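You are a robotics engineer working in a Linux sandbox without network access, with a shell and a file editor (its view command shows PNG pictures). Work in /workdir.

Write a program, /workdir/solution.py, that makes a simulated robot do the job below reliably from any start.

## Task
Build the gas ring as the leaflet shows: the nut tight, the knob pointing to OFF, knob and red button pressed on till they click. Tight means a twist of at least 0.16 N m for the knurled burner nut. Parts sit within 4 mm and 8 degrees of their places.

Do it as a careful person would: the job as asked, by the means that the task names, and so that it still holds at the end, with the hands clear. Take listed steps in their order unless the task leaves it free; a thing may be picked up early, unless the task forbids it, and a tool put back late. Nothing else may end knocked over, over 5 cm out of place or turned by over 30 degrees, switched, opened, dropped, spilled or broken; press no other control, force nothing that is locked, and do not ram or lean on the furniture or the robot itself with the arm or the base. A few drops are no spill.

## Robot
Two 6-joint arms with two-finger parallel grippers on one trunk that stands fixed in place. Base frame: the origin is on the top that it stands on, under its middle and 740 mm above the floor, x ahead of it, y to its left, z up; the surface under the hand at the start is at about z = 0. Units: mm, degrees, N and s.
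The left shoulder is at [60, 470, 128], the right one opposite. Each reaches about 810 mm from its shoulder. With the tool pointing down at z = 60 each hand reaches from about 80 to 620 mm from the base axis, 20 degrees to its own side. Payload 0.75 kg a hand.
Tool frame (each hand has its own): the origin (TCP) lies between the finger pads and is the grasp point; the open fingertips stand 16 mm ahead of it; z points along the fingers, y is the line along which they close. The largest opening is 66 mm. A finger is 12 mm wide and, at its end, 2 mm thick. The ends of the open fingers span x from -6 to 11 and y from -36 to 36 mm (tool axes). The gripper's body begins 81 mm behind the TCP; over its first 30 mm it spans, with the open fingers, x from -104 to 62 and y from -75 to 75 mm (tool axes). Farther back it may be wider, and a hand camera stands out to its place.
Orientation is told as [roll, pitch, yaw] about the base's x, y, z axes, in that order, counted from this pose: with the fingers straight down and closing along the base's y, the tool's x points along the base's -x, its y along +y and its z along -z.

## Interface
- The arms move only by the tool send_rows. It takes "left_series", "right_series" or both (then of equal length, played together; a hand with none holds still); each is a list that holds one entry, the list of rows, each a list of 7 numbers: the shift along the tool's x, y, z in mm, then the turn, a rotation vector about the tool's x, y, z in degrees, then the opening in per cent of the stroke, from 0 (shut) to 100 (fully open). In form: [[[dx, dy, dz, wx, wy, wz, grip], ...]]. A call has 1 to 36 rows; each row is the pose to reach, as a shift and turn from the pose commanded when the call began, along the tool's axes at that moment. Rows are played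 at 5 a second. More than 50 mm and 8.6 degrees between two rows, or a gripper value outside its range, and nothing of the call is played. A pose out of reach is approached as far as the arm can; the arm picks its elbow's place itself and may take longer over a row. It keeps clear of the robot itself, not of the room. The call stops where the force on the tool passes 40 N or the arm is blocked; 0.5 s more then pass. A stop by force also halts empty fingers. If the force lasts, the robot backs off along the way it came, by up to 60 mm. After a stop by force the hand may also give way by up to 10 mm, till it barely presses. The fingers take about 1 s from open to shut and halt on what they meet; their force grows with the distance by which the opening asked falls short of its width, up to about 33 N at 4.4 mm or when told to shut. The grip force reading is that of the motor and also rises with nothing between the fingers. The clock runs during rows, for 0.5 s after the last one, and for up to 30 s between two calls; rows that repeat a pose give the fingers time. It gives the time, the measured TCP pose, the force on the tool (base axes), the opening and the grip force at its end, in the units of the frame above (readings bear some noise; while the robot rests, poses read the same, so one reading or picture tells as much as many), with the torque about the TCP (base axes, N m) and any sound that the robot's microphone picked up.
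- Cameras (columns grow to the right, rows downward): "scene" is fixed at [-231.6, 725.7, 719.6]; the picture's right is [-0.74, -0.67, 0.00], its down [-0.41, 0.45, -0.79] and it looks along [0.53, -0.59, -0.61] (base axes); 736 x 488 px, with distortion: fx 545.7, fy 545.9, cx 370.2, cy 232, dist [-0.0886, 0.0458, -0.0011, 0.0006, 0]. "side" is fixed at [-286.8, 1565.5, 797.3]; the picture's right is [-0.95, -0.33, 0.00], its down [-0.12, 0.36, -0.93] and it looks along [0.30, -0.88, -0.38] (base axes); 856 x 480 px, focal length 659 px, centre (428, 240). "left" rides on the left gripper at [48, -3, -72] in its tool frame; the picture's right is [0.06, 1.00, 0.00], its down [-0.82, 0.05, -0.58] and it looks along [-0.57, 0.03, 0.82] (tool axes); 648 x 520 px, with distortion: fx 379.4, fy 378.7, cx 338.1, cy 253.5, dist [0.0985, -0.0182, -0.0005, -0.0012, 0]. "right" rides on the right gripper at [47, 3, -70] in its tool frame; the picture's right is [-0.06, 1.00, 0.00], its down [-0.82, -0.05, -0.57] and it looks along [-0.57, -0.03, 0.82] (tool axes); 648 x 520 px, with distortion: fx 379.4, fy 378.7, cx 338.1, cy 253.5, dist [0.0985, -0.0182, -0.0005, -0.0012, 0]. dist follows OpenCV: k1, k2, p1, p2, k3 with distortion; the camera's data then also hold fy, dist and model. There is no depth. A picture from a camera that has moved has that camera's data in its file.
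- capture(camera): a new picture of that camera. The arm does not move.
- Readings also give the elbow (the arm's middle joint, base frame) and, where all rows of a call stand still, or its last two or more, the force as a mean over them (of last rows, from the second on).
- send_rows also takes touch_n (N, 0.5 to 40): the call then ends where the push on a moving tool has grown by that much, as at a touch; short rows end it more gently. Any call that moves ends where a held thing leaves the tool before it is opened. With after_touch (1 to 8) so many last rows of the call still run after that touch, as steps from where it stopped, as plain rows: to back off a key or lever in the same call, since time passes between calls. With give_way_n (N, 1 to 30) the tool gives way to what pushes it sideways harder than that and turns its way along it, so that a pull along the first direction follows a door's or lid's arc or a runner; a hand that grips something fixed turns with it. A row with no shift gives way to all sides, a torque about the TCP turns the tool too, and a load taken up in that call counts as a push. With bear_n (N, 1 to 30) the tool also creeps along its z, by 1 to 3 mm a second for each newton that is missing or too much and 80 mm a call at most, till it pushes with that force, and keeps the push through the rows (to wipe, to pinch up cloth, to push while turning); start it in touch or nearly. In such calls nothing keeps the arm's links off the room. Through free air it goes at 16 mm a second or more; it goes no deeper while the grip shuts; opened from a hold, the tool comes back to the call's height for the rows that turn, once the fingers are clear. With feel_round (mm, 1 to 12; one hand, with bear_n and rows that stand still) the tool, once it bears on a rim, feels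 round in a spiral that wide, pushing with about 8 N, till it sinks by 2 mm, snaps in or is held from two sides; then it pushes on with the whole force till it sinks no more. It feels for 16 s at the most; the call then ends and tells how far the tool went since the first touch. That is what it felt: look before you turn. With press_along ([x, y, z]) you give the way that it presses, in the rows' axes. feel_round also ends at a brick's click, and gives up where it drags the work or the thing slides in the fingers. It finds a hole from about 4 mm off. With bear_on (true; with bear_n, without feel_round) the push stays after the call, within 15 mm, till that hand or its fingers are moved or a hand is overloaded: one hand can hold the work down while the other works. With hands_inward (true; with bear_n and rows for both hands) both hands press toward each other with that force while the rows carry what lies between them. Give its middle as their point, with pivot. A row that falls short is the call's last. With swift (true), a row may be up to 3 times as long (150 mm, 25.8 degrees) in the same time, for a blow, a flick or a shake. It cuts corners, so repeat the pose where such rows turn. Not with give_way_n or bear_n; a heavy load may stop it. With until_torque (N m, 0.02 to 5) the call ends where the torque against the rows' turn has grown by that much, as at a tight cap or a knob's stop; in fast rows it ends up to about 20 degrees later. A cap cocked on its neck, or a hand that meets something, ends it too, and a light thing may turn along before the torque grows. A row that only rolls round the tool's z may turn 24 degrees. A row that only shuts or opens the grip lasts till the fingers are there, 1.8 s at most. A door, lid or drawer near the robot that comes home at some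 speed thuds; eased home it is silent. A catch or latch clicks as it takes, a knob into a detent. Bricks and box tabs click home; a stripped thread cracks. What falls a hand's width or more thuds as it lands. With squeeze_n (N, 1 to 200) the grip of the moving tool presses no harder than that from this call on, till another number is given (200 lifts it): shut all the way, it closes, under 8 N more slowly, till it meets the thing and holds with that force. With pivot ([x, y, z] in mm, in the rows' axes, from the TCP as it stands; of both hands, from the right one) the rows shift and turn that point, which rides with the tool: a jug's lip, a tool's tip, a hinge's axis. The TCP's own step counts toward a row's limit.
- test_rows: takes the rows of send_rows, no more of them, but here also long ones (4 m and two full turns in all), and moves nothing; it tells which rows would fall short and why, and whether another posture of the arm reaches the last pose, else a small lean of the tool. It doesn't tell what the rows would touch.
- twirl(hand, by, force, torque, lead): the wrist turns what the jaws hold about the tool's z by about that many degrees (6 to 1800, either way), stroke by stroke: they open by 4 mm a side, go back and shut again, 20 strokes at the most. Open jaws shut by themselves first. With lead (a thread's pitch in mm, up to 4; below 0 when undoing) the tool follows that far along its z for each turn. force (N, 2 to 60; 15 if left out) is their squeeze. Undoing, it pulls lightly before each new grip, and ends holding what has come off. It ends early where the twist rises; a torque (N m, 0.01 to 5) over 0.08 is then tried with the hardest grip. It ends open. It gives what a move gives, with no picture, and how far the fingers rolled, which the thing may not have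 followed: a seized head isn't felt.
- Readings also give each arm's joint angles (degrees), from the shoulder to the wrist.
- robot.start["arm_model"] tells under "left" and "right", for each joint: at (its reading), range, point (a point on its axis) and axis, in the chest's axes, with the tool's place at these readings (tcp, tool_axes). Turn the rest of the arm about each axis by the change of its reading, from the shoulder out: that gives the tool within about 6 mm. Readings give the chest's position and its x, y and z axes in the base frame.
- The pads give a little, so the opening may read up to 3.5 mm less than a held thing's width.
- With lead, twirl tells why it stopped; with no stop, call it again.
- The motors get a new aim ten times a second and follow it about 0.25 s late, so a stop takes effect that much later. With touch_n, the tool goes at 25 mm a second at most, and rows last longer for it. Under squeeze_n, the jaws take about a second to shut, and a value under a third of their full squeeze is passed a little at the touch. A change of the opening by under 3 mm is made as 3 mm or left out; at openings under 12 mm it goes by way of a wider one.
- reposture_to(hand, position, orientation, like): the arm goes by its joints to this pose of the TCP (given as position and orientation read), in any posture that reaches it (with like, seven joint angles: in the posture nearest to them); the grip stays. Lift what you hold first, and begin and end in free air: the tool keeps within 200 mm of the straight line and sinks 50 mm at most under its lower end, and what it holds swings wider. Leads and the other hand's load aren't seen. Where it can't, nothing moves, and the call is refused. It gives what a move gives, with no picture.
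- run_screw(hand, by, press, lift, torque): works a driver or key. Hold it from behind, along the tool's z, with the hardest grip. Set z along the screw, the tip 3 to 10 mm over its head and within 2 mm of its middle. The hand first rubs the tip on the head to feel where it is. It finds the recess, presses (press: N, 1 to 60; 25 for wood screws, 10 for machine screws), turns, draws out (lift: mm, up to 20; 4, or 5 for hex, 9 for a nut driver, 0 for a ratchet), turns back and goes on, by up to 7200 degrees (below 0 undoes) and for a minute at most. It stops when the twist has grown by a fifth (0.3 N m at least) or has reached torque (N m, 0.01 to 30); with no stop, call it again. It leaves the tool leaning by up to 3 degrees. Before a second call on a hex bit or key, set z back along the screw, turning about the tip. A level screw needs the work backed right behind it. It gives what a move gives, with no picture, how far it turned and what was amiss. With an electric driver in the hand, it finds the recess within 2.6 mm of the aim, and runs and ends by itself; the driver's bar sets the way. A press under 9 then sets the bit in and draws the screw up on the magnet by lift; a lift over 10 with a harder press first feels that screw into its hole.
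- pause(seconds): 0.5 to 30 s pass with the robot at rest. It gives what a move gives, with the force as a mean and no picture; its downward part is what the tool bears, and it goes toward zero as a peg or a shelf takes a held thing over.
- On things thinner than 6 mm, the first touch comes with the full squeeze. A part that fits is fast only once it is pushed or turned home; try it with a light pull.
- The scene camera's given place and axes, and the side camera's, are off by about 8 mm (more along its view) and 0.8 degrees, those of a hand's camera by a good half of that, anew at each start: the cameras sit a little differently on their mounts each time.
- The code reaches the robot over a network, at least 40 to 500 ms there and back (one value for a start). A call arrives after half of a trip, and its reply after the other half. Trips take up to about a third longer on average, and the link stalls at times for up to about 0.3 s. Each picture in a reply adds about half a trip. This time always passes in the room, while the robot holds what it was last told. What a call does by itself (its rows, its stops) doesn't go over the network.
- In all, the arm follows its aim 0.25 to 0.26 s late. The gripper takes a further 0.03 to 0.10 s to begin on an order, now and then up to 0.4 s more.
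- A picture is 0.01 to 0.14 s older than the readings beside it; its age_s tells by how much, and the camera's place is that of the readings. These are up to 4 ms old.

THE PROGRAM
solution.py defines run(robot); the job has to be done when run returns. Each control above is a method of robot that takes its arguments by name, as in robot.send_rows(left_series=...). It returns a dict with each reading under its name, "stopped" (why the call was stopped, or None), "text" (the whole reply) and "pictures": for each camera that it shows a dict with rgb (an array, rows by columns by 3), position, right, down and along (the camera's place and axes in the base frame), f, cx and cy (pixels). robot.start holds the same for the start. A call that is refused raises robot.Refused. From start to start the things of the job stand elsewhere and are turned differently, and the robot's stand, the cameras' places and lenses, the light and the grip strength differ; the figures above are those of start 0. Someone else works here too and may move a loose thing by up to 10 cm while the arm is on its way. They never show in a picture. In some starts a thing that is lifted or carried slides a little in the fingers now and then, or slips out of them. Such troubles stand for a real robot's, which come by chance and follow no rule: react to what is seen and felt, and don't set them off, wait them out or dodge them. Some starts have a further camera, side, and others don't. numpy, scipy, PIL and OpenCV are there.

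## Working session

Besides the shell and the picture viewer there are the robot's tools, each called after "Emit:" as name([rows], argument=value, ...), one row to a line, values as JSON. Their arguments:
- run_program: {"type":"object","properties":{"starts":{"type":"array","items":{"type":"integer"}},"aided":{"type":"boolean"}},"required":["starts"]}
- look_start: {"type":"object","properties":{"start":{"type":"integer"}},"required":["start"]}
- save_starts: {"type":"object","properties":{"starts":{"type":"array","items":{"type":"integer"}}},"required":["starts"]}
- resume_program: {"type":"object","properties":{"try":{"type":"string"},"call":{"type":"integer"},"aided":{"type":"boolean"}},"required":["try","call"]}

Start 0 reads:
clock: 0.0
left_position: [396.1, 469.3, 241.6]
left_orientation: [0.1, 0.6, 0.0]
left_wrist_force: [0.3, -0.7, -0.7]
left_torque: [-0.02, 0.01, 0.02]
left_grip_width: 66.0
left_grasp_force: 0.2
left_joint angles: [0.2, -4.0, 0.0, 92.1, -0.1, 92.5, 0.1]
left_elbow: [98.0, 469.9, 431.1]
right_position: [428.8, -367.6, 246.4]
right_orientation: [-0.3, 0.5, 0.1]
right_wrist_force: [-0.3, 0.6, -0.1]
right_torque: [0.03, -0.01, 0.01]
right_grip_width: 66.0
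right_grasp_force: 0.0
right_joint angles: [15.6, 5.1, 0.0, 80.3, -0.1, 95.3, 15.5]
right_elbow: [142.9, -447.1, 422.0]
chest position: [-0.1, -0.0, 127.9]
chest axes: [[1.0, -0.0002, 0.0], [0.0002, 1.0, 0.0], [0.0, 0.0, 1.0]]
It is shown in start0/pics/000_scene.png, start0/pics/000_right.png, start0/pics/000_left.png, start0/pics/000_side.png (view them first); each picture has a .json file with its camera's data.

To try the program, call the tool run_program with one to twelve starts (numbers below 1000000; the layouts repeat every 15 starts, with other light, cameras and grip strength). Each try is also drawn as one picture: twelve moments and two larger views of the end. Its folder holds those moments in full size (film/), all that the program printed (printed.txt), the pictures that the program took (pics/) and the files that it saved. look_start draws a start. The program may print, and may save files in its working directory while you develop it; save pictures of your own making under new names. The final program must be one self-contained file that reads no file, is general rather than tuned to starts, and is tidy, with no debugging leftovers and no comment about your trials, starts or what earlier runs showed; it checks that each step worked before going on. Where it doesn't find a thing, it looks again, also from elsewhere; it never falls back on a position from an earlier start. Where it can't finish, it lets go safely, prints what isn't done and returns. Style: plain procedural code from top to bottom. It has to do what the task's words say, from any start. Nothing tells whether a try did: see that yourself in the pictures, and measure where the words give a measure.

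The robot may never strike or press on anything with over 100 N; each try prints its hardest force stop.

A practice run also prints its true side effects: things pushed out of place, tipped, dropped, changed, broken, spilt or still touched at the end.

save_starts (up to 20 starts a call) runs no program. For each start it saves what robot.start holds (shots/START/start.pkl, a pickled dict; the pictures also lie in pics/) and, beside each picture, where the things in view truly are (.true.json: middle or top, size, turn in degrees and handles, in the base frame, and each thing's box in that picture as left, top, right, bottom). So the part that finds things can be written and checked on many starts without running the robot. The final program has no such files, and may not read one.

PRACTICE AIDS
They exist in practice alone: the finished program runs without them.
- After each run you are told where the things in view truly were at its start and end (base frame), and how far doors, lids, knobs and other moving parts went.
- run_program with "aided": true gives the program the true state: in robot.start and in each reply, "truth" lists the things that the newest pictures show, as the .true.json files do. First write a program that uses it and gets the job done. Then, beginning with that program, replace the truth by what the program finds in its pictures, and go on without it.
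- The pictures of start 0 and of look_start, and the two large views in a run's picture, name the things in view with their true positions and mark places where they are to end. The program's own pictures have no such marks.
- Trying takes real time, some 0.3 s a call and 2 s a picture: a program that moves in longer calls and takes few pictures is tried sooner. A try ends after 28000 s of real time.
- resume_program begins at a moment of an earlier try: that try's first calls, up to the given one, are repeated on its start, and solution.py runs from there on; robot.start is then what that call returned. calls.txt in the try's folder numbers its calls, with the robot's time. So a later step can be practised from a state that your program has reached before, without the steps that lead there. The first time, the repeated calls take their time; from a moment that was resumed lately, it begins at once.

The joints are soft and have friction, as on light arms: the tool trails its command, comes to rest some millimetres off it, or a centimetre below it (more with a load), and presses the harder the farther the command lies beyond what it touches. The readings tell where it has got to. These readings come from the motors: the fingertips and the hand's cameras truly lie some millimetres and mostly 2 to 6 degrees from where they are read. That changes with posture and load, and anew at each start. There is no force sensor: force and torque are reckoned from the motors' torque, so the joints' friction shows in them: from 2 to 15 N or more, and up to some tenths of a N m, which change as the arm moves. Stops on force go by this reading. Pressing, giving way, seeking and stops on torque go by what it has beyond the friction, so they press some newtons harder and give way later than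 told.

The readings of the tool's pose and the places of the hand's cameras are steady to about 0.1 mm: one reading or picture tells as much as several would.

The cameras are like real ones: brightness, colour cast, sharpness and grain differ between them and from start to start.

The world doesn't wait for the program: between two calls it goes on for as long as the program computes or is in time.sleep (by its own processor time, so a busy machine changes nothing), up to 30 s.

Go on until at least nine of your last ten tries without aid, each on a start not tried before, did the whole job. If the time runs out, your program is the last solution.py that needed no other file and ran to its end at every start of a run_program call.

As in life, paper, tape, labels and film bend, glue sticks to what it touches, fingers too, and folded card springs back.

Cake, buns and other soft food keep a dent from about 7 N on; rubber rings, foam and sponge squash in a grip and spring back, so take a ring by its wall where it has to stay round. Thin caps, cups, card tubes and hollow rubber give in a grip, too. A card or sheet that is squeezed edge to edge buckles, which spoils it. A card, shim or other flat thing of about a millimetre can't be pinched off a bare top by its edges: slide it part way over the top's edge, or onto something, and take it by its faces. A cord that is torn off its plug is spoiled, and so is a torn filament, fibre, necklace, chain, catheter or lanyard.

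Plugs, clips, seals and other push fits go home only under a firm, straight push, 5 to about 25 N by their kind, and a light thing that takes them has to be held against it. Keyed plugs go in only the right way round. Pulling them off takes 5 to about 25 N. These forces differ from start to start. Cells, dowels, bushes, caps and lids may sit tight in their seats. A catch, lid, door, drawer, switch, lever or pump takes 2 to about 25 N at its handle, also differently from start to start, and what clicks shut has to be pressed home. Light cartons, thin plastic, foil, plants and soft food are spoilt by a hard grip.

```bash
cd /workdir; ls -laR . | head -60; cat start0/pics/*.json | head -150; nproc; free -g
```

```text
.:
total 16
drwxr-xr-x  4 agent agent 4096 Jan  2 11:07 .
drwxr-xr-x 22 root  root  4096 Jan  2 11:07 ..
drwxr-xr-x  2 agent agent 4096 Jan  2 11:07 pics
drwxr-xr-x  3 agent agent 4096 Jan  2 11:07 start0

./pics:
total 8
drwxr-xr-x 2 agent agent 4096 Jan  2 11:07 .
drwxr-xr-x 4 agent agent 4096 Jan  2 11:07 ..

./start0:
total 12
drwxr-xr-x 3 agent agent 4096 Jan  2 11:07 .
drwxr-xr-x 4 agent agent 4096 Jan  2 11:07 ..
drwxr-xr-x 2 agent agent 4096 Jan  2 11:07 pics

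./start0/pics:
total 1796
drwxr-xr-x 2 agent agent   4096 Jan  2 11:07 .
drwxr-xr-x 3 agent agent   4096 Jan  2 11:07 ..
-rw-r--r-- 1 agent agent    275 Jan  1  1970 000_left.json
-rw-r--r-- 1 agent agent 319461 Jan  1  1970 000_left.png
-rw-r--r-- 1 agent agent    278 Jan  1  1970 000_right.json
-rw-r--r-- 1 agent agent 309192 Jan  1  1970 000_right.png
-rw-r--r-- 1 agent agent    274 Jan  1  1970 000_scene.json
-rw-r--r-- 1 agent agent 569359 Jan  1  1970 000_scene.png
-rw-r--r-- 1 agent agent    197 Jan  1  1970 000_side.json
-rw-r--r-- 1 agent agent 609143 Jan  1  1970 000_side.png
{"position": [349.2, 466.2, 313.8], "right": [-0.0597, 0.9982, 0.0025], "down": [0.8218, 0.0478, 0.5677], "along": [0.5666, 0.0359, -0.8232], "f": 379.4, "cx": 338.1, "cy": 253.5, "fy": 378.7, "dist": [0.0985, -0.0182, -0.0005, -0.0012, 0], "model": "radial", "age_s": 0.094}{"position": [383.0, -363.4, 317.8], "right": [0.0583, 0.9983, -0.0044], "down": [0.8215, -0.0455, 0.5684], "along": [0.5671, -0.0368, -0.8228], "f": 379.4, "cx": 338.1, "cy": 253.5, "fy": 378.7, "dist": [0.0985, -0.0182, -0.0005, -0.0012, 0], "model": "radial", "age_s": 0.087}{"position": [-231.6, 725.7, 719.6], "right": [-0.741, -0.6715, 0.0], "down": [-0.4091, 0.4515, -0.793], "along": [0.5324, -0.5876, -0.6093], "f": 545.7, "cx": 370.2, "cy": 232.0, "fy": 545.9, "dist": [-0.0886, 0.0458, -0.0011, 0.0006, 0], "model": "radial", "age_s": 0.101}{"position": [-286.8, 1565.5, 797.3], "right": [-0.9456, -0.3252, 0.0], "down": [-0.123, 0.3576, -0.9257], "along": [0.3011, -0.8754, -0.3782], "f": 659.4, "cx": 428.0, "cy": 240.0, "age_s": 0.087}2
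               total        used        free      shared  buff/cache   available
Mem:               3           0           3           0           0           3
Swap:              0           0           0
```

View /workdir/start0/pics/000_scene.png

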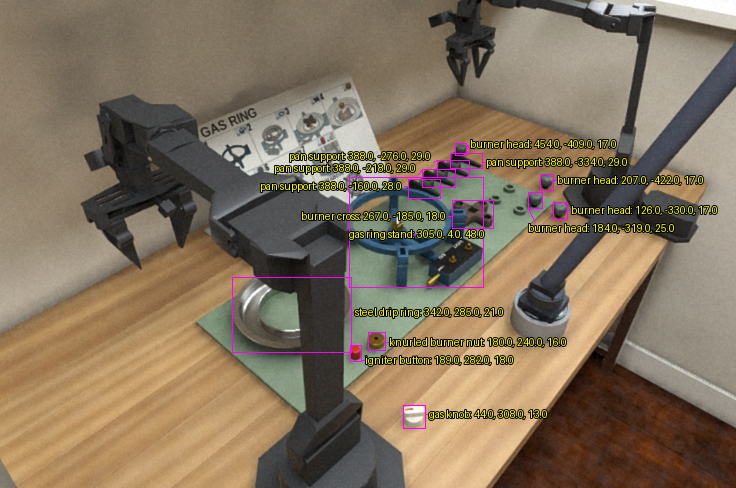

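View /workdir/start0/pics/000_right.png

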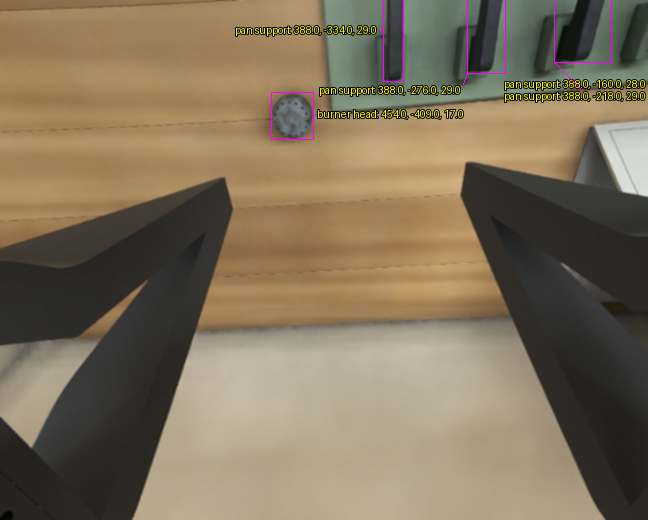

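View /workdir/start0/pics/000_left.png

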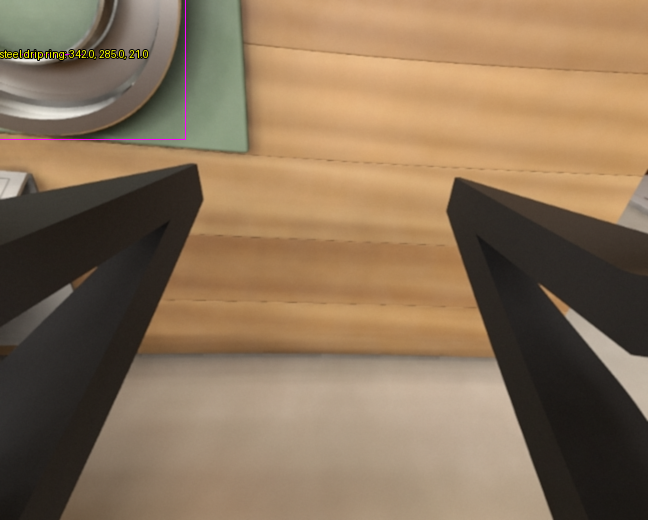

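View /workdir/start0/pics/000_side.png

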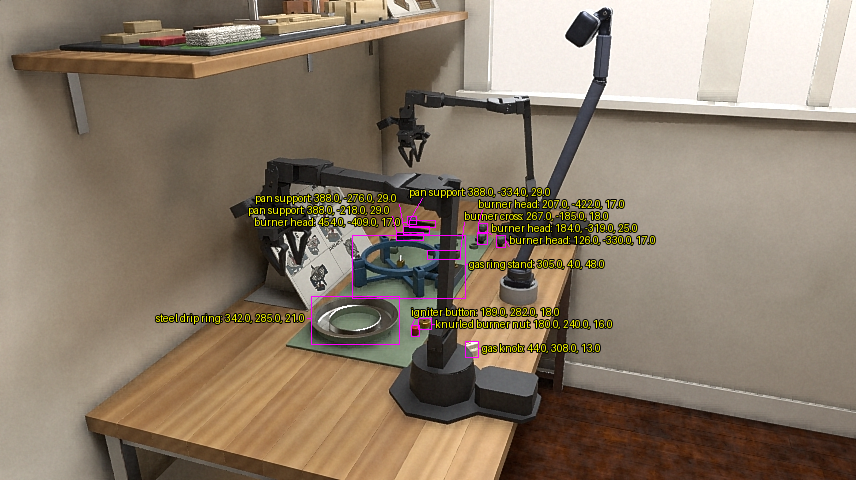

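Emit:
save_starts(starts=[0,1,2,3,4,5,6,7,8,9,10,11,12,13,14])

```text
shots/0: start.pkl, pics/000_scene.true.json, pics/000_right.true.json, pics/000_left.true.json, pics/000_side.true.json
shots/1: start.pkl, pics/000_scene.true.json, pics/000_right.true.json, pics/000_left.true.json, pics/000_side.true.json
shots/2: start.pkl, pics/000_scene.true.json, pics/000_right.true.json, pics/000_left.true.json, pics/000_side.true.json
shots/3: start.pkl, pics/000_scene.true.json, pics/000_right.true.json, pics/000_left.true.json, pics/000_side.true.json
shots/4: start.pkl, pics/000_scene.true.json, pics/000_right.true.json, pics/000_left.true.json, pics/000_side.true.json
shots/5: start.pkl, pics/000_scene.true.json, pics/000_right.true.json, pics/000_left.true.json, pics/000_side.true.json
shots/6: start.pkl, pics/000_scene.true.json, pics/000_right.true.json, pics/000_left.true.json, pics/000_side.true.json
shots/7: start.pkl, pics/000_scene.true.json, pics/000_right.true.json, pics/000_left.true.json, pics/000_side.true.json
shots/8: start.pkl, pics/000_scene.true.json, pics/000_right.true.json, pics/000_left.true.json, pics/000_side.true.json
shots/9: start.pkl, pics/000_scene.true.json, pics/000_right.true.json, pics/000_left.true.json, pics/000_side.true.json
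shots/10: start.pkl, pics/000_scene.true.json, pics/000_right.true.json, pics/000_left.true.json, pics/000_side.true.json
shots/11: start.pkl, pics/000_scene.true.json, pics/000_right.true.json, pics/000_left.true.json, pics/000_side.true.json
shots/12: start.pkl, pics/000_scene.true.json, pics/000_right.true.json, pics/000_left.true.json, pics/000_side.true.json
shots/13: start.pkl, pics/000_scene.true.json, pics/000_right.true.json, pics/000_left.true.json, pics/000_side.true.json
shots/14: start.pkl, pics/000_scene.true.json, pics/000_right.true.json, pics/000_left.true.json, pics/000_side.true.json
```

```bash
cd /workdir; ls -R shots | head -40; cat shots/0/pics/*scene*.true.json; python3 -c "import sys,cv2,scipy,numpy;print(sys.version,cv2.__version__,scipy.__version__,numpy.__version__)"; pip list 2>/dev/null
```

```text
shots:
0
1
10
11
12
13
14
2
3
4
5
6
7
8
9

shots/0:
pics
start.pkl

shots/0/pics:
000_left.json
000_left.png
000_left.true.json
000_right.json
000_right.png
000_right.true.json
000_scene.json
000_scene.png
000_scene.true.json
000_side.json
000_side.png
000_side.true.json

shots/1:
pics
start.pkl

shots/1/pics:
{"time_s": 0.0, "things": [{"name": "gas ring stand", "centre": [305.0, 4.0, 48.0], "size": [216.0, 271.0, 80.0], "yaw": -91.0, "tilt": 0, "foot_top_z": [8.0, 88.0], "box": [349, 177, 483, 287]}, {"name": "steel drip ring", "centre": [342.0, 285.0, 21.0], "size": [211.0, 206.0, 26.0], "yaw": -90.0, "tilt": 0, "foot_top_z": [8.0, 34.0], "box": [232, 277, 351, 352]}, {"name": "burner cross", "centre": [267.0, -185.0, 18.0], "size": [103.0, 103.0, 20.0], "yaw": 178.0, "tilt": 0, "foot_top_z": [8.0, 28.0], "box": [452, 200, 493, 228]}, {"name": "burner head", "centre": [184.0, -319.0, 25.0], "size": [31.0, 30.0, 34.0], "yaw": 142.0, "tilt": 0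, "foot_top_z": [8.0, 42.0], "box": [528, 192, 542, 208]}, {"name": "burner head", "centre": [207.0, -422.0, 17.0], "size": [31.0, 30.0, 34.0], "yaw": -15.0, "tilt": 0, "foot_top_z": [0.0, 34.0], "box": [540, 174, 553, 190]}, {"name": "burner head", "centre": [126.0, -330.0, 17.0], "size": [31.0, 30.0, 34.0], "yaw": 145.0, "tilt": 0, "foot_top_z": [0.0, 34.0], "box": [553, 202, 567, 219]}, {"name": "burner head", "centre": [454.0, -409.0, 17.0], "size": [31.0, 30.0, 34.0], "yaw": -158.0, "tilt": 0, "foot_top_z": [0.0, 34.0], "box": [455, 143, 466, 155]}, {"name": "pan support", "centre": [388.0, -160.0, 28.0], "size": [86.0, 9.0, 44.0], "yaw": 0.0, "tilt": 3, "foot_top_z": [4.0, 53.0], "box": [408, 179, 440, 198]}, {"name": "pan support", "centre": [388.0, -218.0, 29.0], "size": [86.0, 9.0, 44.0], "yaw": 0.0, "tilt": 3, "foot_top_z": [4.0, 53.0], "box": [422, 169, 455, 187]}, {"name": "pan support", "centre": [388.0, -276.0, 29.0], "size": [86.0, 9.0, 44.0], "yaw": 0.0, "tilt": 3, "foot_top_z": [4.0, 53.0], "box": [437, 160, 469, 177]}, {"name": "pan support", "centre": [388.0, -334.0, 29.0], "size": [86.0, 9.0, 44.0], "yaw": 0.0, "tilt": 3, "foot_top_z": [4.0, 53.0], "box": [450, 153, 482, 168]}, {"name": "knurled burner nut", "centre": [180.0, 240.0, 16.0], "size": [29.0, 29.0, 16.0], "yaw": 83.0, "tilt": 0, "foot_top_z": [8.0, 24.0], "box": [368, 332, 385, 350]}, {"name": "gas knob", "centre": [44.0, 308.0, 13.0], "size": [31.0, 31.0, 26.0], "yaw": -43.0, "tilt": 0, "foot_top_z": [0.0, 26.0], "box": [403, 405, 425, 428]}, {"name": "igniter button", "centre": [189.0, 282.0, 18.0], "size": [19.0, 19.0, 19.0], "yaw": -90.0, "tilt": 0, "foot_top_z": [8.0, 27.0], "box": [350, 345, 361, 361]}]}3.13.15 (main, Aug  5 2026, 12:25:43) [GCC 15.3.0] 4.12.0 1.16.1 2.3.5
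```

```bash
cd /workdir; cat > t1.py <<'E'
import pickle,json,glob
import numpy as np
s=pickle.load(open('shots/0/start.pkl','rb'))
for k,v in s.items():
    if k=='pictures':
        for c,p in v.items(): print(c,{a:(b if a!='rgb' else b.shape) for a,b in p.items()})
    else: print(k,':',v)
for i in range(15):
    th={}
    print('---',i)
    s=pickle.load(open(f'shots/{i}/start.pkl','rb'))
    print(s['left_position'],s['right_position'],s['chest position'], list(s['pictures']), s['pictures']['scene']['position'], s['pictures']['scene']['rgb'].shape,s['pictures']['left']['rgb'].shape)
    t=json.load(open(f'shots/{i}/pics/000_scene.true.json'))
    for x in t['things']: print('   ',x['name'],x['centre'],x['size'],x['yaw'],x['tilt'])
E
python3 t1.py
```

```text
stopped : None
text : clock: 0.0
left_position: [396.1, 469.3, 241.6]
left_orientation: [0.1, 0.6, 0.0]
left_wrist_force: [0.3, -0.7, -0.7]
left_torque: [-0.02, 0.01, 0.02]
left_grip_width: 66.0
left_grasp_force: 0.2
left_joint angles: [0.2, -4.0, 0.0, 92.1, -0.1, 92.5, 0.1]
left_elbow: [98.0, 469.9, 431.1]
right_position: [428.8, -367.6, 246.4]
right_orientation: [-0.3, 0.5, 0.1]
right_wrist_force: [-0.3, 0.6, -0.1]
right_torque: [0.03, -0.01, 0.01]
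right_grip_width: 66.0
right_grasp_force: 0.0
right_joint angles: [15.6, 5.1, 0.0, 80.3, -0.1, 95.3, 15.5]
right_elbow: [142.9, -447.1, 422.0]
chest position: [-0.1, -0.0, 127.9]
chest axes: [[1.0, -0.0002, 0.0], [0.0002, 1.0, 0.0], [0.0, 0.0, 1.0]]
clock : 0.0
left_position : [396.1, 469.3, 241.6]
left_orientation : [0.1, 0.6, 0.0]
left_wrist_force : [0.3, -0.7, -0.7]
left_torque : [-0.02, 0.01, 0.02]
left_grip_width : 66.0
left_grasp_force : 0.2
left_joint angles : [0.2, -4.0, 0.0, 92.1, -0.1, 92.5, 0.1]
left_elbow : [98.0, 469.9, 431.1]
right_position : [428.8, -367.6, 246.4]
right_orientation : [-0.3, 0.5, 0.1]
right_wrist_force : [-0.3, 0.6, -0.1]
right_torque : [0.03, -0.01, 0.01]
right_grip_width : 66.0
right_grasp_force : 0.0
right_joint angles : [15.6, 5.1, 0.0, 80.3, -0.1, 95.3, 15.5]
right_elbow : [142.9, -447.1, 422.0]
chest position : [-0.1, -0.0, 127.9]
chest axes : [[1.0, -0.0002, 0.0], [0.0002, 1.0, 0.0], [0.0, 0.0, 1.0]]
scene {'position': array([-231.6,  725.7,  719.6]), 'right': array([-0.741 , -0.6715,  0.    ]), 'down': array([-0.4091,  0.4515, -0.793 ]), 'along': array([ 0.5324, -0.5876, -0.6093]), 'f': 545.7, 'cx': 370.2, 'cy': 232.0, 'fy': 545.9, 'dist': array([-0.0886,  0.0458, -0.0011,  0.0006,  0.    ]), 'model': 'radial', 'age_s': 0.101, 'rgb': (488, 736, 3)}
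right {'position': array([ 383. , -363.4,  317.8]), 'right': array([ 0.0583,  0.9983, -0.0044]), 'down': array([ 0.8215, -0.0455,  0.5684]), 'along': array([ 0.5671, -0.0368, -0.8228]), 'f': 379.4, 'cx': 338.1, 'cy': 253.5, 'fy': 378.7, 'dist': array([ 0.0985, -0.0182, -0.0005, -0.0012,  0.    ]), 'model': 'radial', 'age_s': 0.087, 'rgb': (520, 648, 3)}
left {'position': array([349.2, 466.2, 313.8]), 'right': array([-0.0597,  0.9982,  0.0025]), 'down': array([0.8218, 0.0478, 0.5677]), 'along': array([ 0.5666,  0.0359, -0.8232]), 'f': 379.4, 'cx': 338.1, 'cy': 253.5, 'fy': 378.7, 'dist': array([ 0.0985, -0.0182, -0.0005, -0.0012,  0.    ]), 'model': 'radial', 'age_s': 0.094, 'rgb': (520, 648, 3)}
side {'position': array([-286.8, 1565.5,  797.3]), 'right': array([-0.9456, -0.3252,  0.    ]), 'down': array([-0.123 ,  0.3576, -0.9257]), 'along': array([ 0.3011, -0.8754, -0.3782]), 'f': 659.4, 'cx': 428.0, 'cy': 240.0, 'age_s': 0.087, 'rgb': (480, 856, 3)}
arm_model : {'left': {'at': [0.16, -4.02, 0.0, 92.14, -0.1, 92.52, 0.09], 'range': [[-175.0, 175.0], [-104.0, 70.0], [0.0, 0.0], [2.0, 178.0], [-175.0, 175.0], [-105.0, 126.0], [-175.0, 175.0]], 'point': [[60.0, 470.0, -48.0], [60.0, 470.0, 0.0], [60.0, 470.0, 0.0], [98.4, 469.9, 303.5], [298.3, 469.3, 310.0], [398.2, 469.1, 313.3], [397.1, 469.2, 208.6]], 'axis': [[0.0, 0.0, -1.0], [0.0028, 1.0, 0.0], [0.0, 0.0, 0.0], [0.0028, 1.0, 0.0], [-0.9995, 0.0028, -0.0329], [0.0027, 1.0, 0.0017], [0.0111, -0.0017, 0.9999]], 'slides': [False, False, False, False, False, False, False], 'tcp': [396.1, 469.4, 113.6], 'tool_axes': [[-0.9999, 0.0002, 0.0103], [0.0003, 1.0, 0.0017], [-0.0103, 0.0017, -0.9999]]}, 'right': {'at': [15.59, 5.06, 0.0, 80.26, -0.09, 95.33, 15.47], 'range': [[-175.0, 175.0], [-104.0, 70.0], [0.0, 0.0], [2.0, 178.0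], [-175.0, 175.0], [-105.0, 126.0], [-175.0, 175.0]], 'point': [[60.0, -470.0, -48.0], [60.0, -470.0, 0.0], [60.0, -470.0, 0.0], [142.6, -446.9, 293.6], [334.6, -393.4, 310.0], [430.6, -366.6, 318.1], [429.5, -367.0, 213.4]], 'axis': [[0.0, 0.0, 1.0], [-0.2688, 0.9632, 0.0], [0.0, 0.0, 0.0], [-0.2688, 0.9632, 0.0], [0.96, 0.2679, 0.0817], [-0.2687, 0.9632, -0.0015], [-0.0104, -0.0045, -0.9999]], 'slides': [False, False, False, False, False, False, False], 'tcp': [428.6, -367.5, 118.4], 'tool_axes': [[-1.0, -0.0011, 0.0096], [-0.0012, 1.0, -0.0044], [-0.0096, -0.0045, -0.9999]]}}
--- 0
[396.1, 469.3, 241.6] [428.8, -367.6, 246.4] [-0.1, -0.0, 127.9] ['scene', 'right', 'left', 'side'] [-231.6  725.7  719.6] (488, 736, 3) (520, 648, 3)
    gas ring stand [305.0, 4.0, 48.0] [216.0, 271.0, 80.0] -91.0 0
    steel drip ring [342.0, 285.0, 21.0] [211.0, 206.0, 26.0] -90.0 0
    burner cross [267.0, -185.0, 18.0] [103.0, 103.0, 20.0] 178.0 0
    burner head [184.0, -319.0, 25.0] [31.0, 30.0, 34.0] 142.0 0
    burner head [207.0, -422.0, 17.0] [31.0, 30.0, 34.0] -15.0 0
    burner head [126.0, -330.0, 17.0] [31.0, 30.0, 34.0] 145.0 0
    burner head [454.0, -409.0, 17.0] [31.0, 30.0, 34.0] -158.0 0
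    pan support [388.0, -160.0, 28.0] [86.0, 9.0, 44.0] 0.0 3
    pan support [388.0, -218.0, 29.0] [86.0, 9.0, 44.0] 0.0 3
    pan support [388.0, -276.0, 29.0] [86.0, 9.0, 44.0] 0.0 3
    pan support [388.0, -334.0, 29.0] [86.0, 9.0, 44.0] 0.0 3
    knurled burner nut [180.0, 240.0, 16.0] [29.0, 29.0, 16.0] 83.0 0
    gas knob [44.0, 308.0, 13.0] [31.0, 31.0, 26.0] -43.0 0
    igniter button [189.0, 282.0, 18.0] [19.0, 19.0, 19.0] -90.0 0
--- 1
[346.9, 73.9, 244.5] [312.8, -165.6, 245.1] [0.2, 0.0, 128.0] ['scene', 'right', 'left', 'side'] [-159.5  539.5  873.2] (488, 736, 3) (520, 648, 3)
    gas ring stand [318.0, 31.0, 48.0] [216.0, 271.0, 80.0] -87.0 0
    steel drip ring [342.0, 285.0, 21.0] [211.0, 206.0, 26.0] -90.0 0
    burner cross [232.0, -175.0, 18.0] [103.0, 103.0, 20.0] -90.0 0
    burner head [158.0, -303.0, 25.0] [31.0, 30.0, 34.0] -57.0 0
    burner head [308.0, -341.0, 25.0] [31.0, 30.0, 34.0] -84.0 0
    burner head [231.0, -401.0, 17.0] [31.0, 30.0, 34.0] 16.0 0
    burner head [515.0, -264.0, 17.0] [31.0, 30.0, 34.0] -90.0 180
    pan support [388.0, -160.0, 28.0] [86.0, 9.0, 44.0] 0.0 3
    pan support [388.0, -218.0, 29.0] [86.0, 9.0, 44.0] 0.0 3
    pan support [388.0, -276.0, 29.0] [86.0, 9.0, 44.0] 0.0 3
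    pan support [388.0, -334.0, 29.0] [86.0, 9.0, 44.0] 0.0 3
    knurled burner nut [159.0, 226.0, 16.0] [29.0, 29.0, 16.0] 7.0 0
    gas knob [274.0, 459.0, 13.0] [31.0, 31.0, 26.0] -147.0 0
    igniter button [215.0, 239.0, 18.0] [19.0, 19.0, 19.0] -66.0 0
    green parts board [307.0, 20.0, 14.0] [800.0, 300.0, 28.0] -90.0 0
    gas ring leaflet [581.0, 36.0, 133.0] [420.0, 193.0, 265.0] -91.0 0
--- 2
[289.3, 23.8, 243.0] [301.2, -363.4, 285.1] [0.0, 0.0, 128.1] ['scene', 'right', 'left', 'side'] [-672.3  989.3 1248.2] (488, 736, 3) (520, 648, 3)
    gas ring stand [302.0, 20.0, 48.0] [216.0, 271.0, 80.0] -90.0 0
    steel drip ring [342.0, 285.0, 21.0] [211.0, 206.0, 26.0] -90.0 0
    burner cross [177.0, -168.0, 18.0] [103.0, 103.0, 20.0] 68.0 0
    burner head [191.0, -400.0, 17.0] [31.0, 30.0, 34.0] -58.0 0
    burner head [262.0, -275.0, 25.0] [31.0, 30.0, 34.0] -90.0 0
    burner head [147.0, -286.0, 17.0] [31.0, 30.0, 34.0] -8.0 0
    burner head [446.0, -403.0, 17.0] [31.0, 30.0, 34.0] -122.0 0
    pan support [388.0, -160.0, 28.0] [86.0, 9.0, 44.0] 0.0 3
    pan support [388.0, -218.0, 29.0] [86.0, 9.0, 44.0] 0.0 3
    pan support [388.0, -276.0, 29.0] [86.0, 9.0, 44.0] 0.0 3
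    pan support [388.0, -334.0, 29.0] [86.0, 9.0, 44.0] 0.0 3
    knurled burner nut [172.0, 189.0, 16.0] [29.0, 29.0, 16.0] 87.0 0
    gas knob [81.0, 304.0, 13.0] [31.0, 31.0, 26.0] -20.0 0
    igniter button [189.0, 282.0, 18.0] [19.0, 19.0, 19.0] -90.0 0
    green parts board [307.0, 20.0, 14.0] [800.0, 300.0, 28.0] -90.0 0
    gas ring leaflet [577.0, 26.0, 133.0] [420.0, 193.0, 265.0] -91.0 0
--- 3
[289.0, 26.5, 243.5] [292.5, -299.3, 323.7] [0.1, -0.1, 128.0] ['scene', 'right', 'left', 'side'] [ 270.7 -527.6  952.1] (488, 736, 3) (520, 648, 3)
    gas ring stand [302.0, 20.0, 48.0] [216.0, 271.0, 80.0] -90.0 0
    steel drip ring [309.0, 362.0, 21.0] [211.0, 206.0, 26.0] -93.0 0
    burner cross [243.0, -192.0, 18.0] [103.0, 103.0, 20.0] 114.0 0
    burner head [242.0, -300.0, 25.0] [31.0, 30.0, 34.0] 0.0 0
    burner head [196.0, -422.0, 17.0] [31.0, 30.0, 34.0] 41.0 0
    burner head [111.0, -298.0, 17.0] [31.0, 30.0, 34.0] 42.0 0
    burner head [295.0, -416.0, 17.0] [31.0, 30.0, 34.0] 126.0 0
    pan support [388.0, -160.0, 28.0] [86.0, 9.0, 44.0] 0.0 3
    pan support [388.0, -218.0, 29.0] [86.0, 9.0, 44.0] 0.0 3
    pan support [388.0, -276.0, 29.0] [86.0, 9.0, 44.0] 0.0 3
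    pan support [388.0, -334.0, 29.0] [86.0, 9.0, 44.0] 0.0 3
    knurled burner nut [228.0, 198.0, 16.0] [29.0, 29.0, 16.0] 85.0 0
    gas knob [47.0, 295.0, 13.0] [31.0, 31.0, 26.0] -145.0 0
    igniter button [146.0, 171.0, 10.0] [19.0, 19.0, 19.0] -58.0 0
    green parts board [307.0, 20.0, 14.0] [800.0, 300.0, 28.0] -90.0 0
    gas ring leaflet [580.0, 20.0, 133.0] [420.0, 193.0, 265.0] -90.0 0
--- 4
[290.3, 14.1, 243.1] [342.0, -311.4, 280.2] [-0.1, -0.1, 128.1] ['scene', 'right', 'left', 'side'] [-162.2  510.   942.7] (488, 736, 3) (520, 648, 3)
    gas ring stand [302.0, 20.0, 48.0] [216.0, 271.0, 80.0] -90.0 0
    steel drip ring [341.0, 375.0, 21.0] [211.0, 206.0, 26.0] -90.0 0
    burner cross [232.0, -175.0, 18.0] [103.0, 103.0, 20.0] -90.0 0
    burner head [115.0, -328.0, 17.0] [31.0, 30.0, 34.0] 111.0 0
    burner head [288.0, -424.0, 17.0] [31.0, 30.0, 34.0] -97.0 0
    burner head [164.0, -270.0, 25.0] [31.0, 30.0, 34.0] -99.0 0
    burner head [298.0, -290.0, 25.0] [31.0, 30.0, 34.0] 13.0 0
    pan support [388.0, -160.0, 28.0] [86.0, 9.0, 44.0] 0.0 3
    pan support [388.0, -218.0, 29.0] [86.0, 9.0, 44.0] 0.0 3
    pan support [388.0, -276.0, 29.0] [86.0, 9.0, 44.0] 0.0 3
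    pan support [388.0, -334.0, 29.0] [86.0, 9.0, 44.0] 0.0 3
    knurled burner nut [163.0, 280.0, 16.0] [29.0, 29.0, 16.0] -84.0 0
    gas knob [11.0, 305.0, 13.0] [31.0, 31.0, 26.0] -125.0 0
    igniter button [165.0, 170.0, 18.0] [19.0, 19.0, 19.0] -35.0 0
    green parts board [307.0, 20.0, 14.0] [800.0, 300.0, 28.0] -90.0 0
    gas ring leaflet [573.0, 20.0, 133.0] [420.0, 193.0, 265.0] -90.0 0
--- 5
[350.0, 59.0, 243.7] [298.6, -190.2, 271.6] [-0.1, 0.1, 128.1] ['scene', 'right', 'left', 'side'] [-160.4  462.2  975.5] (488, 736, 3) (520, 648, 3)
    gas ring stand [302.0, 20.0, 48.0] [216.0, 271.0, 80.0] -90.0 0
    steel drip ring [342.0, 285.0, 21.0] [211.0, 206.0, 26.0] -90.0 0
    burner cross [348.0, -425.0, 14.0] [103.0, 103.0, 20.0] 166.0 5
    burner head [238.0, -262.0, 25.0] [31.0, 30.0, 34.0] 124.0 0
    burner head [134.0, -157.0, 15.0] [31.0, 30.0, 34.0] 91.0 90
    burner head [115.0, -323.0, 17.0] [31.0, 30.0, 34.0] 147.0 0
    burner head [236.0, -190.0, 25.0] [31.0, 30.0, 34.0] -94.0 0
    pan support [388.0, -160.0, 28.0] [86.0, 9.0, 44.0] 0.0 3
    pan support [388.0, -218.0, 29.0] [86.0, 9.0, 44.0] 0.0 3
    pan support [388.0, -276.0, 29.0] [86.0, 9.0, 44.0] 0.0 3
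    pan support [388.0, -334.0, 29.0] [86.0, 9.0, 44.0] 0.0 3
    knurled burner nut [197.0, 268.0, 16.0] [29.0, 29.0, 16.0] 151.0 0
    gas knob [206.0, 458.0, 13.0] [31.0, 31.0, 26.0] -159.0 0
    igniter button [299.0, 151.0, 18.0] [19.0, 19.0, 19.0] 103.0 0
    green parts board [307.0, 20.0, 14.0] [800.0, 300.0, 28.0] -90.0 0
    gas ring leaflet [570.0, -8.0, 133.0] [420.0, 193.0, 265.0] -90.0 0
--- 6
[396.5, 469.2, 301.7] [270.5, -229.4, 306.9] [0.0, -0.0, 128.0] ['scene', 'right', 'left', 'side'] [-396.6 1018.1  837.8] (488, 736, 3) (520, 648, 3)
    gas ring stand [302.0, 20.0, 48.0] [216.0, 271.0, 80.0] -90.0 0
    steel drip ring [342.0, 285.0, 21.0] [211.0, 206.0, 26.0] -90.0 0
    burner cross [232.0, -175.0, 18.0] [103.0, 103.0, 20.0] -90.0 0
    burner head [91.0, -258.0, 17.0] [31.0, 30.0, 34.0] 32.0 0
    burner head [286.0, -280.0, 25.0] [31.0, 30.0, 34.0] -159.0 0
    burner head [181.0, -432.0, 15.0] [31.0, 30.0, 34.0] -92.0 90
    burner head [319.0, -401.0, 17.0] [31.0, 30.0, 34.0] 33.0 0
    pan support [388.0, -160.0, 28.0] [86.0, 9.0, 44.0] 0.0 3
    pan support [388.0, -218.0, 29.0] [86.0, 9.0, 44.0] 0.0 3
    pan support [388.0, -276.0, 29.0] [86.0, 9.0, 44.0] 0.0 3
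    pan support [388.0, -334.0, 29.0] [86.0, 9.0, 44.0] 0.0 3
    knurled burner nut [151.0, 249.0, 13.0] [29.0, 29.0, 16.0] -50.0 36
    gas knob [174.0, 326.0, 21.0] [31.0, 31.0, 26.0] -145.0 0
    igniter button [97.0, 147.0, 10.0] [19.0, 19.0, 19.0] -150.0 0
    green parts board [307.0, 20.0, 14.0] [800.0, 300.0, 28.0] -90.0 0
    gas ring leaflet [580.0, 20.0, 133.0] [420.0, 193.0, 265.0] -90.0 0
--- 7
[300.3, 470.1, 325.2] [279.2, -311.8, 340.3] [-0.1, 0.1, 128.0] ['scene', 'right', 'left', 'side'] [-257.4  697.2 1214.1] (488, 736, 3) (520, 648, 3)
    gas ring stand [304.0, 41.0, 48.0] [216.0, 271.0, 80.0] -96.0 0
    steel drip ring [342.0, 285.0, 21.0] [211.0, 206.0, 26.0] -90.0 0
    burner cross [161.0, -174.0, 18.0] [103.0, 103.0, 20.0] -100.0 0
    burner head [147.0, -280.0, 17.0] [31.0, 30.0, 34.0] -30.0 0
    burner head [468.0, -319.0, 17.0] [31.0, 30.0, 34.0] -83.0 0
    burner head [163.0, -333.0, 25.0] [31.0, 30.0, 34.0] -96.0 0
    burner head [327.0, -436.0, 17.0] [31.0, 30.0, 34.0] -137.0 180
    pan support [388.0, -160.0, 28.0] [86.0, 9.0, 44.0] 0.0 3
    pan support [388.0, -218.0, 29.0] [86.0, 9.0, 44.0] 0.0 3
    pan support [388.0, -276.0, 29.0] [86.0, 9.0, 44.0] 0.0 3
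    pan support [388.0, -334.0, 29.0] [86.0, 9.0, 44.0] 0.0 3
    knurled burner nut [179.0, 203.0, 16.0] [29.0, 29.0, 16.0] 157.0 0
    gas knob [-4.0, 312.0, 13.0] [31.0, 31.0, 26.0] 31.0 0
    igniter button [136.0, 249.0, 9.0] [19.0, 19.0, 19.0] 89.0 90
--- 8
[285.2, 56.5, 272.1] [367.0, -258.2, 245.4] [0.1, 0.1, 128.1] ['scene', 'right', 'left', 'side'] [-291.8  812.2 1003.4] (488, 736, 3) (520, 648, 3)
    gas ring stand [302.0, 20.0, 48.0] [216.0, 271.0, 80.0] -90.0 0
    steel drip ring [342.0, 285.0, 21.0] [211.0, 206.0, 26.0] -90.0 0
    burner cross [161.0, -197.0, 18.0] [103.0, 103.0, 20.0] 48.0 0
    burner head [126.0, -313.0, 17.0] [31.0, 30.0, 34.0] -40.0 0
    burner head [291.0, -379.0, 25.0] [31.0, 30.0, 34.0] 51.0 0
    burner head [203.0, -360.0, 25.0] [31.0, 30.0, 34.0] 160.0 0
    burner head [285.0, -212.0, 25.0] [31.0, 30.0, 34.0] -151.0 0
    pan support [388.0, -160.0, 28.0] [86.0, 9.0, 44.0] 0.0 3
    pan support [388.0, -218.0, 29.0] [86.0, 9.0, 44.0] 0.0 3
    pan support [388.0, -276.0, 29.0] [86.0, 9.0, 44.0] 0.0 3
    pan support [388.0, -334.0, 29.0] [86.0, 9.0, 44.0] 0.0 3
    knurled burner nut [148.0, 237.0, 13.0] [29.0, 29.0, 16.0] 95.0 35
    gas knob [147.0, 295.0, 18.0] [31.0, 31.0, 26.0] -126.0 22
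    igniter button [197.0, 266.0, 18.0] [19.0, 19.0, 19.0] -120.0 0
    green parts board [307.0, 20.0, 14.0] [800.0, 300.0, 28.0] -90.0 0
    gas ring leaflet [574.0, 51.0, 133.0] [420.0, 193.0, 265.0] -89.0 0
--- 9
[351.0, 51.1, 243.2] [280.3, -217.7, 313.4] [-0.1, -0.0, 128.0] ['scene', 'right', 'left', 'side'] [310.5 784.6 772.9] (488, 736, 3) (520, 648, 3)
    gas ring stand [302.0, 20.0, 48.0] [216.0, 271.0, 80.0] -90.0 0
    steel drip ring [342.0, 285.0, 21.0] [211.0, 206.0, 26.0] -90.0 0
    burner cross [232.0, -175.0, 18.0] [103.0, 103.0, 20.0] -90.0 0
    burner head [93.0, -345.0, 17.0] [31.0, 30.0, 34.0] 146.0 0
    burner head [147.0, -245.0, 17.0] [31.0, 30.0, 34.0] -23.0 0
    burner head [244.0, -259.0, 25.0] [31.0, 30.0, 34.0] 172.0 0
    burner head [458.0, -399.0, 17.0] [31.0, 30.0, 34.0] -160.0 0
    pan support [388.0, -160.0, 28.0] [86.0, 9.0, 44.0] 0.0 3
    pan support [388.0, -218.0, 29.0] [86.0, 9.0, 44.0] 0.0 3
    pan support [388.0, -276.0, 29.0] [86.0, 9.0, 44.0] 0.0 3
    pan support [388.0, -334.0, 29.0] [86.0, 9.0, 44.0] 0.0 3
    knurled burner nut [184.0, 179.0, 16.0] [29.0, 29.0, 16.0] -166.0 0
    gas knob [185.0, 389.0, 21.0] [31.0, 31.0, 26.0] 96.0 0
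    igniter button [189.0, 282.0, 18.0] [19.0, 19.0, 19.0] -90.0 0
    green parts board [307.0, 20.0, 14.0] [800.0, 300.0, 28.0] -90.0 0
    gas ring leaflet [580.0, 20.0, 133.0] [420.0, 193.0, 265.0] -90.0 0
--- 10
[289.6, 20.1, 244.7] [346.3, -234.3, 245.9] [0.0, 0.2, 127.9] ['scene', 'right', 'left', 'side'] [-222.   592.1  854.7] (488, 736, 3) (520, 648, 3)
    gas ring stand [290.0, 46.0, 48.0] [216.0, 271.0, 80.0] -95.0 0
    steel drip ring [342.0, 285.0, 21.0] [211.0, 206.0, 26.0] -90.0 0
    burner cross [149.0, -166.0, 17.0] [103.0, 103.0, 20.0] 14.0 8
    burner head [228.0, -369.0, 25.0] [31.0, 30.0, 34.0] -1.0 0
    burner head [303.0, -418.0, 17.0] [31.0, 30.0, 34.0] -18.0 0
    burner head [177.0, -372.0, 25.0] [31.0, 30.0, 34.0] 13.0 0
    burner head [456.0, -422.0, 17.0] [31.0, 30.0, 34.0] -2.0 0
    pan support [388.0, -160.0, 28.0] [86.0, 9.0, 44.0] 0.0 3
    pan support [388.0, -218.0, 29.0] [86.0, 9.0, 44.0] 0.0 3
    pan support [388.0, -276.0, 29.0] [86.0, 9.0, 44.0] 0.0 3
    pan support [388.0, -334.0, 29.0] [86.0, 9.0, 44.0] 0.0 3
    knurled burner nut [189.0, 210.0, 16.0] [29.0, 29.0, 16.0] -90.0 0
    gas knob [190.0, 450.0, 13.0] [31.0, 31.0, 26.0] 163.0 0
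    igniter button [216.0, 263.0, 18.0] [19.0, 19.0, 19.0] -96.0 0
    green parts board [307.0, 20.0, 14.0] [800.0, 300.0, 28.0] -90.0 0
    gas ring leaflet [580.0, 105.0, 133.0] [420.0, 193.0, 265.0] -90.0 0
--- 11
[396.2, 470.3, 277.1] [332.2, -302.4, 281.9] [-0.2, 0.0, 128.0] ['scene', 'right', 'left', 'side'] [-173.9  516.9  893.3] (488, 736, 3) (520, 648, 3)
    gas ring stand [302.0, 20.0, 48.0] [216.0, 271.0, 80.0] -90.0 0
    steel drip ring [342.0, 285.0, 21.0] [211.0, 206.0, 26.0] -90.0 0
    burner cross [272.0, -194.0, 18.0] [103.0, 103.0, 20.0] 90.0 0
    burner head [243.0, -368.0, 25.0] [31.0, 30.0, 34.0] -71.0 0
    burner head [176.0, -155.0, 25.0] [31.0, 30.0, 34.0] -30.0 0
    burner head [110.0, -307.0, 17.0] [31.0, 30.0, 34.0] -100.0 0
    burner head [372.0, -419.0, 17.0] [31.0, 30.0, 34.0] -158.0 0
    pan support [388.0, -160.0, 28.0] [86.0, 9.0, 44.0] 0.0 3
    pan support [388.0, -218.0, 29.0] [86.0, 9.0, 44.0] 0.0 3
    pan support [388.0, -276.0, 29.0] [86.0, 9.0, 44.0] 0.0 3
    pan support [388.0, -334.0, 29.0] [86.0, 9.0, 44.0] 0.0 3
    knurled burner nut [172.0, 201.0, 16.0] [29.0, 29.0, 16.0] 162.0 0
    gas knob [91.0, 302.0, 13.0] [31.0, 31.0, 26.0] 141.0 0
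    igniter button [185.0, 151.0, 18.0] [19.0, 19.0, 19.0] -172.0 0
    green parts board [307.0, 20.0, 14.0] [800.0, 300.0, 28.0] -90.0 0
--- 12
[290.5, 10.6, 243.8] [310.7, -280.7, 327.5] [-0.1, -0.0, 127.9] ['scene', 'right', 'left', 'side'] [349.7 838.6 678.6] (488, 736, 3) (520, 648, 3)
    gas ring stand [294.0, 55.0, 48.0] [216.0, 271.0, 80.0] -91.0 0
    steel drip ring [343.0, 377.0, 21.0] [211.0, 206.0, 26.0] 1.0 0
    burner cross [259.0, -188.0, 18.0] [103.0, 103.0, 20.0] 81.0 0
    burner head [198.0, -399.0, 17.0] [31.0, 30.0, 34.0] 54.0 0
    burner head [410.0, -373.0, 25.0] [31.0, 30.0, 34.0] -104.0 0
    burner head [108.0, -285.0, 17.0] [31.0, 30.0, 34.0] 34.0 0
    burner head [355.0, -413.0, 17.0] [31.0, 30.0, 34.0] -75.0 0
    pan support [388.0, -160.0, 28.0] [86.0, 9.0, 44.0] 0.0 3
    pan support [388.0, -218.0, 29.0] [86.0, 9.0, 44.0] 0.0 3
    pan support [388.0, -276.0, 29.0] [86.0, 9.0, 44.0] 0.0 3
    pan support [388.0, -334.0, 29.0] [86.0, 9.0, 44.0] 0.0 3
    knurled burner nut [239.0, 226.0, 16.0] [29.0, 29.0, 16.0] -172.0 0
    gas knob [196.0, 379.0, 21.0] [31.0, 31.0, 26.0] -33.0 0
    igniter button [166.0, 291.0, 18.0] [19.0, 19.0, 19.0] -104.0 0
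    green parts board [307.0, 20.0, 14.0] [800.0, 300.0, 28.0] -90.0 0
    gas ring leaflet [580.0, 20.0, 133.0] [420.0, 193.0, 265.0] -90.0 0
--- 13
[348.2, 71.2, 244.0] [352.7, -225.8, 245.9] [-0.1, -0.1, 128.0] ['scene', 'right', 'left', 'side'] [-227.3  688.6  753. ] (488, 736, 3) (520, 648, 3)
    gas ring stand [253.0, 36.0, 48.0] [216.0, 271.0, 80.0] -93.0 0
    steel drip ring [342.0, 285.0, 21.0] [211.0, 206.0, 26.0] -90.0 0
    burner cross [191.0, -177.0, 18.0] [103.0, 103.0, 20.0] 145.0 0
    burner head [146.0, -292.0, 17.0] [31.0, 30.0, 34.0] -131.0 0
    burner head [459.0, -405.0, 17.0] [31.0, 30.0, 34.0] 44.0 0
    burner head [228.0, -401.0, 17.0] [31.0, 30.0, 34.0] 60.0 0
    burner head [297.0, -185.0, 25.0] [31.0, 30.0, 34.0] -141.0 0
    pan support [388.0, -160.0, 28.0] [86.0, 9.0, 44.0] 0.0 3
    pan support [388.0, -218.0, 29.0] [86.0, 9.0, 44.0] 0.0 3
    pan support [388.0, -276.0, 29.0] [86.0, 9.0, 44.0] 0.0 3
    pan support [388.0, -334.0, 29.0] [86.0, 9.0, 44.0] 0.0 3
    knurled burner nut [187.0, 219.0, 16.0] [29.0, 29.0, 16.0] 3.0 0
    gas knob [188.0, 397.0, 21.0] [31.0, 31.0, 26.0] -6.0 0
    igniter button [191.0, 263.0, 18.0] [19.0, 19.0, 19.0] 172.0 0
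    green parts board [307.0, 20.0, 14.0] [800.0, 300.0, 28.0] -90.0 0
    gas ring leaflet [575.0, -6.0, 133.0] [420.0, 193.0, 265.0] -89.0 0
--- 14
[290.0, 17.5, 243.1] [308.5, -283.0, 327.4] [0.0, -0.0, 128.1] ['scene', 'right', 'left', 'side'] [-300.5  445.3  893.5] (488, 736, 3) (520, 648, 3)
    gas ring stand [302.0, 20.0, 48.0] [216.0, 271.0, 80.0] -90.0 0
    steel drip ring [342.0, 285.0, 21.0] [211.0, 206.0, 26.0] -90.0 0
    burner cross [269.0, -174.0, 18.0] [103.0, 103.0, 20.0] 91.0 0
    burner head [106.0, -318.0, 17.0] [31.0, 30.0, 34.0] -5.0 0
    burner head [464.0, -401.0, 17.0] [31.0, 30.0, 34.0] 170.0 0
    burner head [198.0, -298.0, 25.0] [31.0, 30.0, 34.0] 57.0 0
    burner head [347.0, -438.0, 17.0] [31.0, 30.0, 34.0] -102.0 180
    pan support [388.0, -160.0, 28.0] [86.0, 9.0, 44.0] 0.0 3
    pan support [388.0, -218.0, 29.0] [86.0, 9.0, 44.0] 0.0 3
    pan support [388.0, -276.0, 29.0] [86.0, 9.0, 44.0] 0.0 3
    pan support [388.0, -334.0, 29.0] [86.0, 9.0, 44.0] 0.0 3
    knurled burner nut [201.0, 237.0, 16.0] [29.0, 29.0, 16.0] -109.0 0
    gas knob [56.0, 304.0, 13.0] [31.0, 31.0, 26.0] 15.0 0
    igniter button [205.0, 292.0, 18.0] [19.0, 19.0, 19.0] -143.0 0
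    green parts board [307.0, 20.0, 14.0] [800.0, 300.0, 28.0] -90.0 0
    gas ring leaflet [580.0, 16.0, 133.0] [420.0, 193.0, 265.0] -90.0 0
```

```bash
cd /workdir; mkdir -p v; cat > mont.py <<'E'
import sys,cv2,numpy as np
def mont(files,out,cols=2,scale=1.0,label=True):
    ims=[]
    for f in files:
        im=cv2.imread(f) if isinstance(f,str) else f
        if scale!=1: im=cv2.resize(im,None,fx=scale,fy=scale,interpolation=cv2.INTER_AREA if scale<1 else cv2.INTER_CUBIC)
        im=im.copy()
        if label and isinstance(f,str): cv2.putText(im,'/'.join(f.split('/')[-3:]).replace('/pics','')[-34:],(4,14),0,0.45,(0,255,255),1)
        ims.append(im)
    h=max(i.shape[0] for i in ims);w=max(i.shape[1] for i in ims)
    rows=(len(ims)+cols-1)//cols
    M=np.zeros((rows*h,cols*w,3),np.uint8)
    for k,i in enumerate(ims): M[k//cols*h:k//cols*h+i.shape[0],k%cols*w:k%cols*w+i.shape[1]]=i
    cv2.imwrite(out,M)
if __name__=='__main__':
    mont(sys.argv[4:],sys.argv[1],int(sys.argv[2]),float(sys.argv[3]))
E
python3 mont.py v/a.png 2 1 shots/{1,2,3,5,9,12}/pics/000_scene.png
python3 mont.py v/b.png 2 1 shots/{1,2,5,8}/pics/000_left.png
```

```text
(no output)
```

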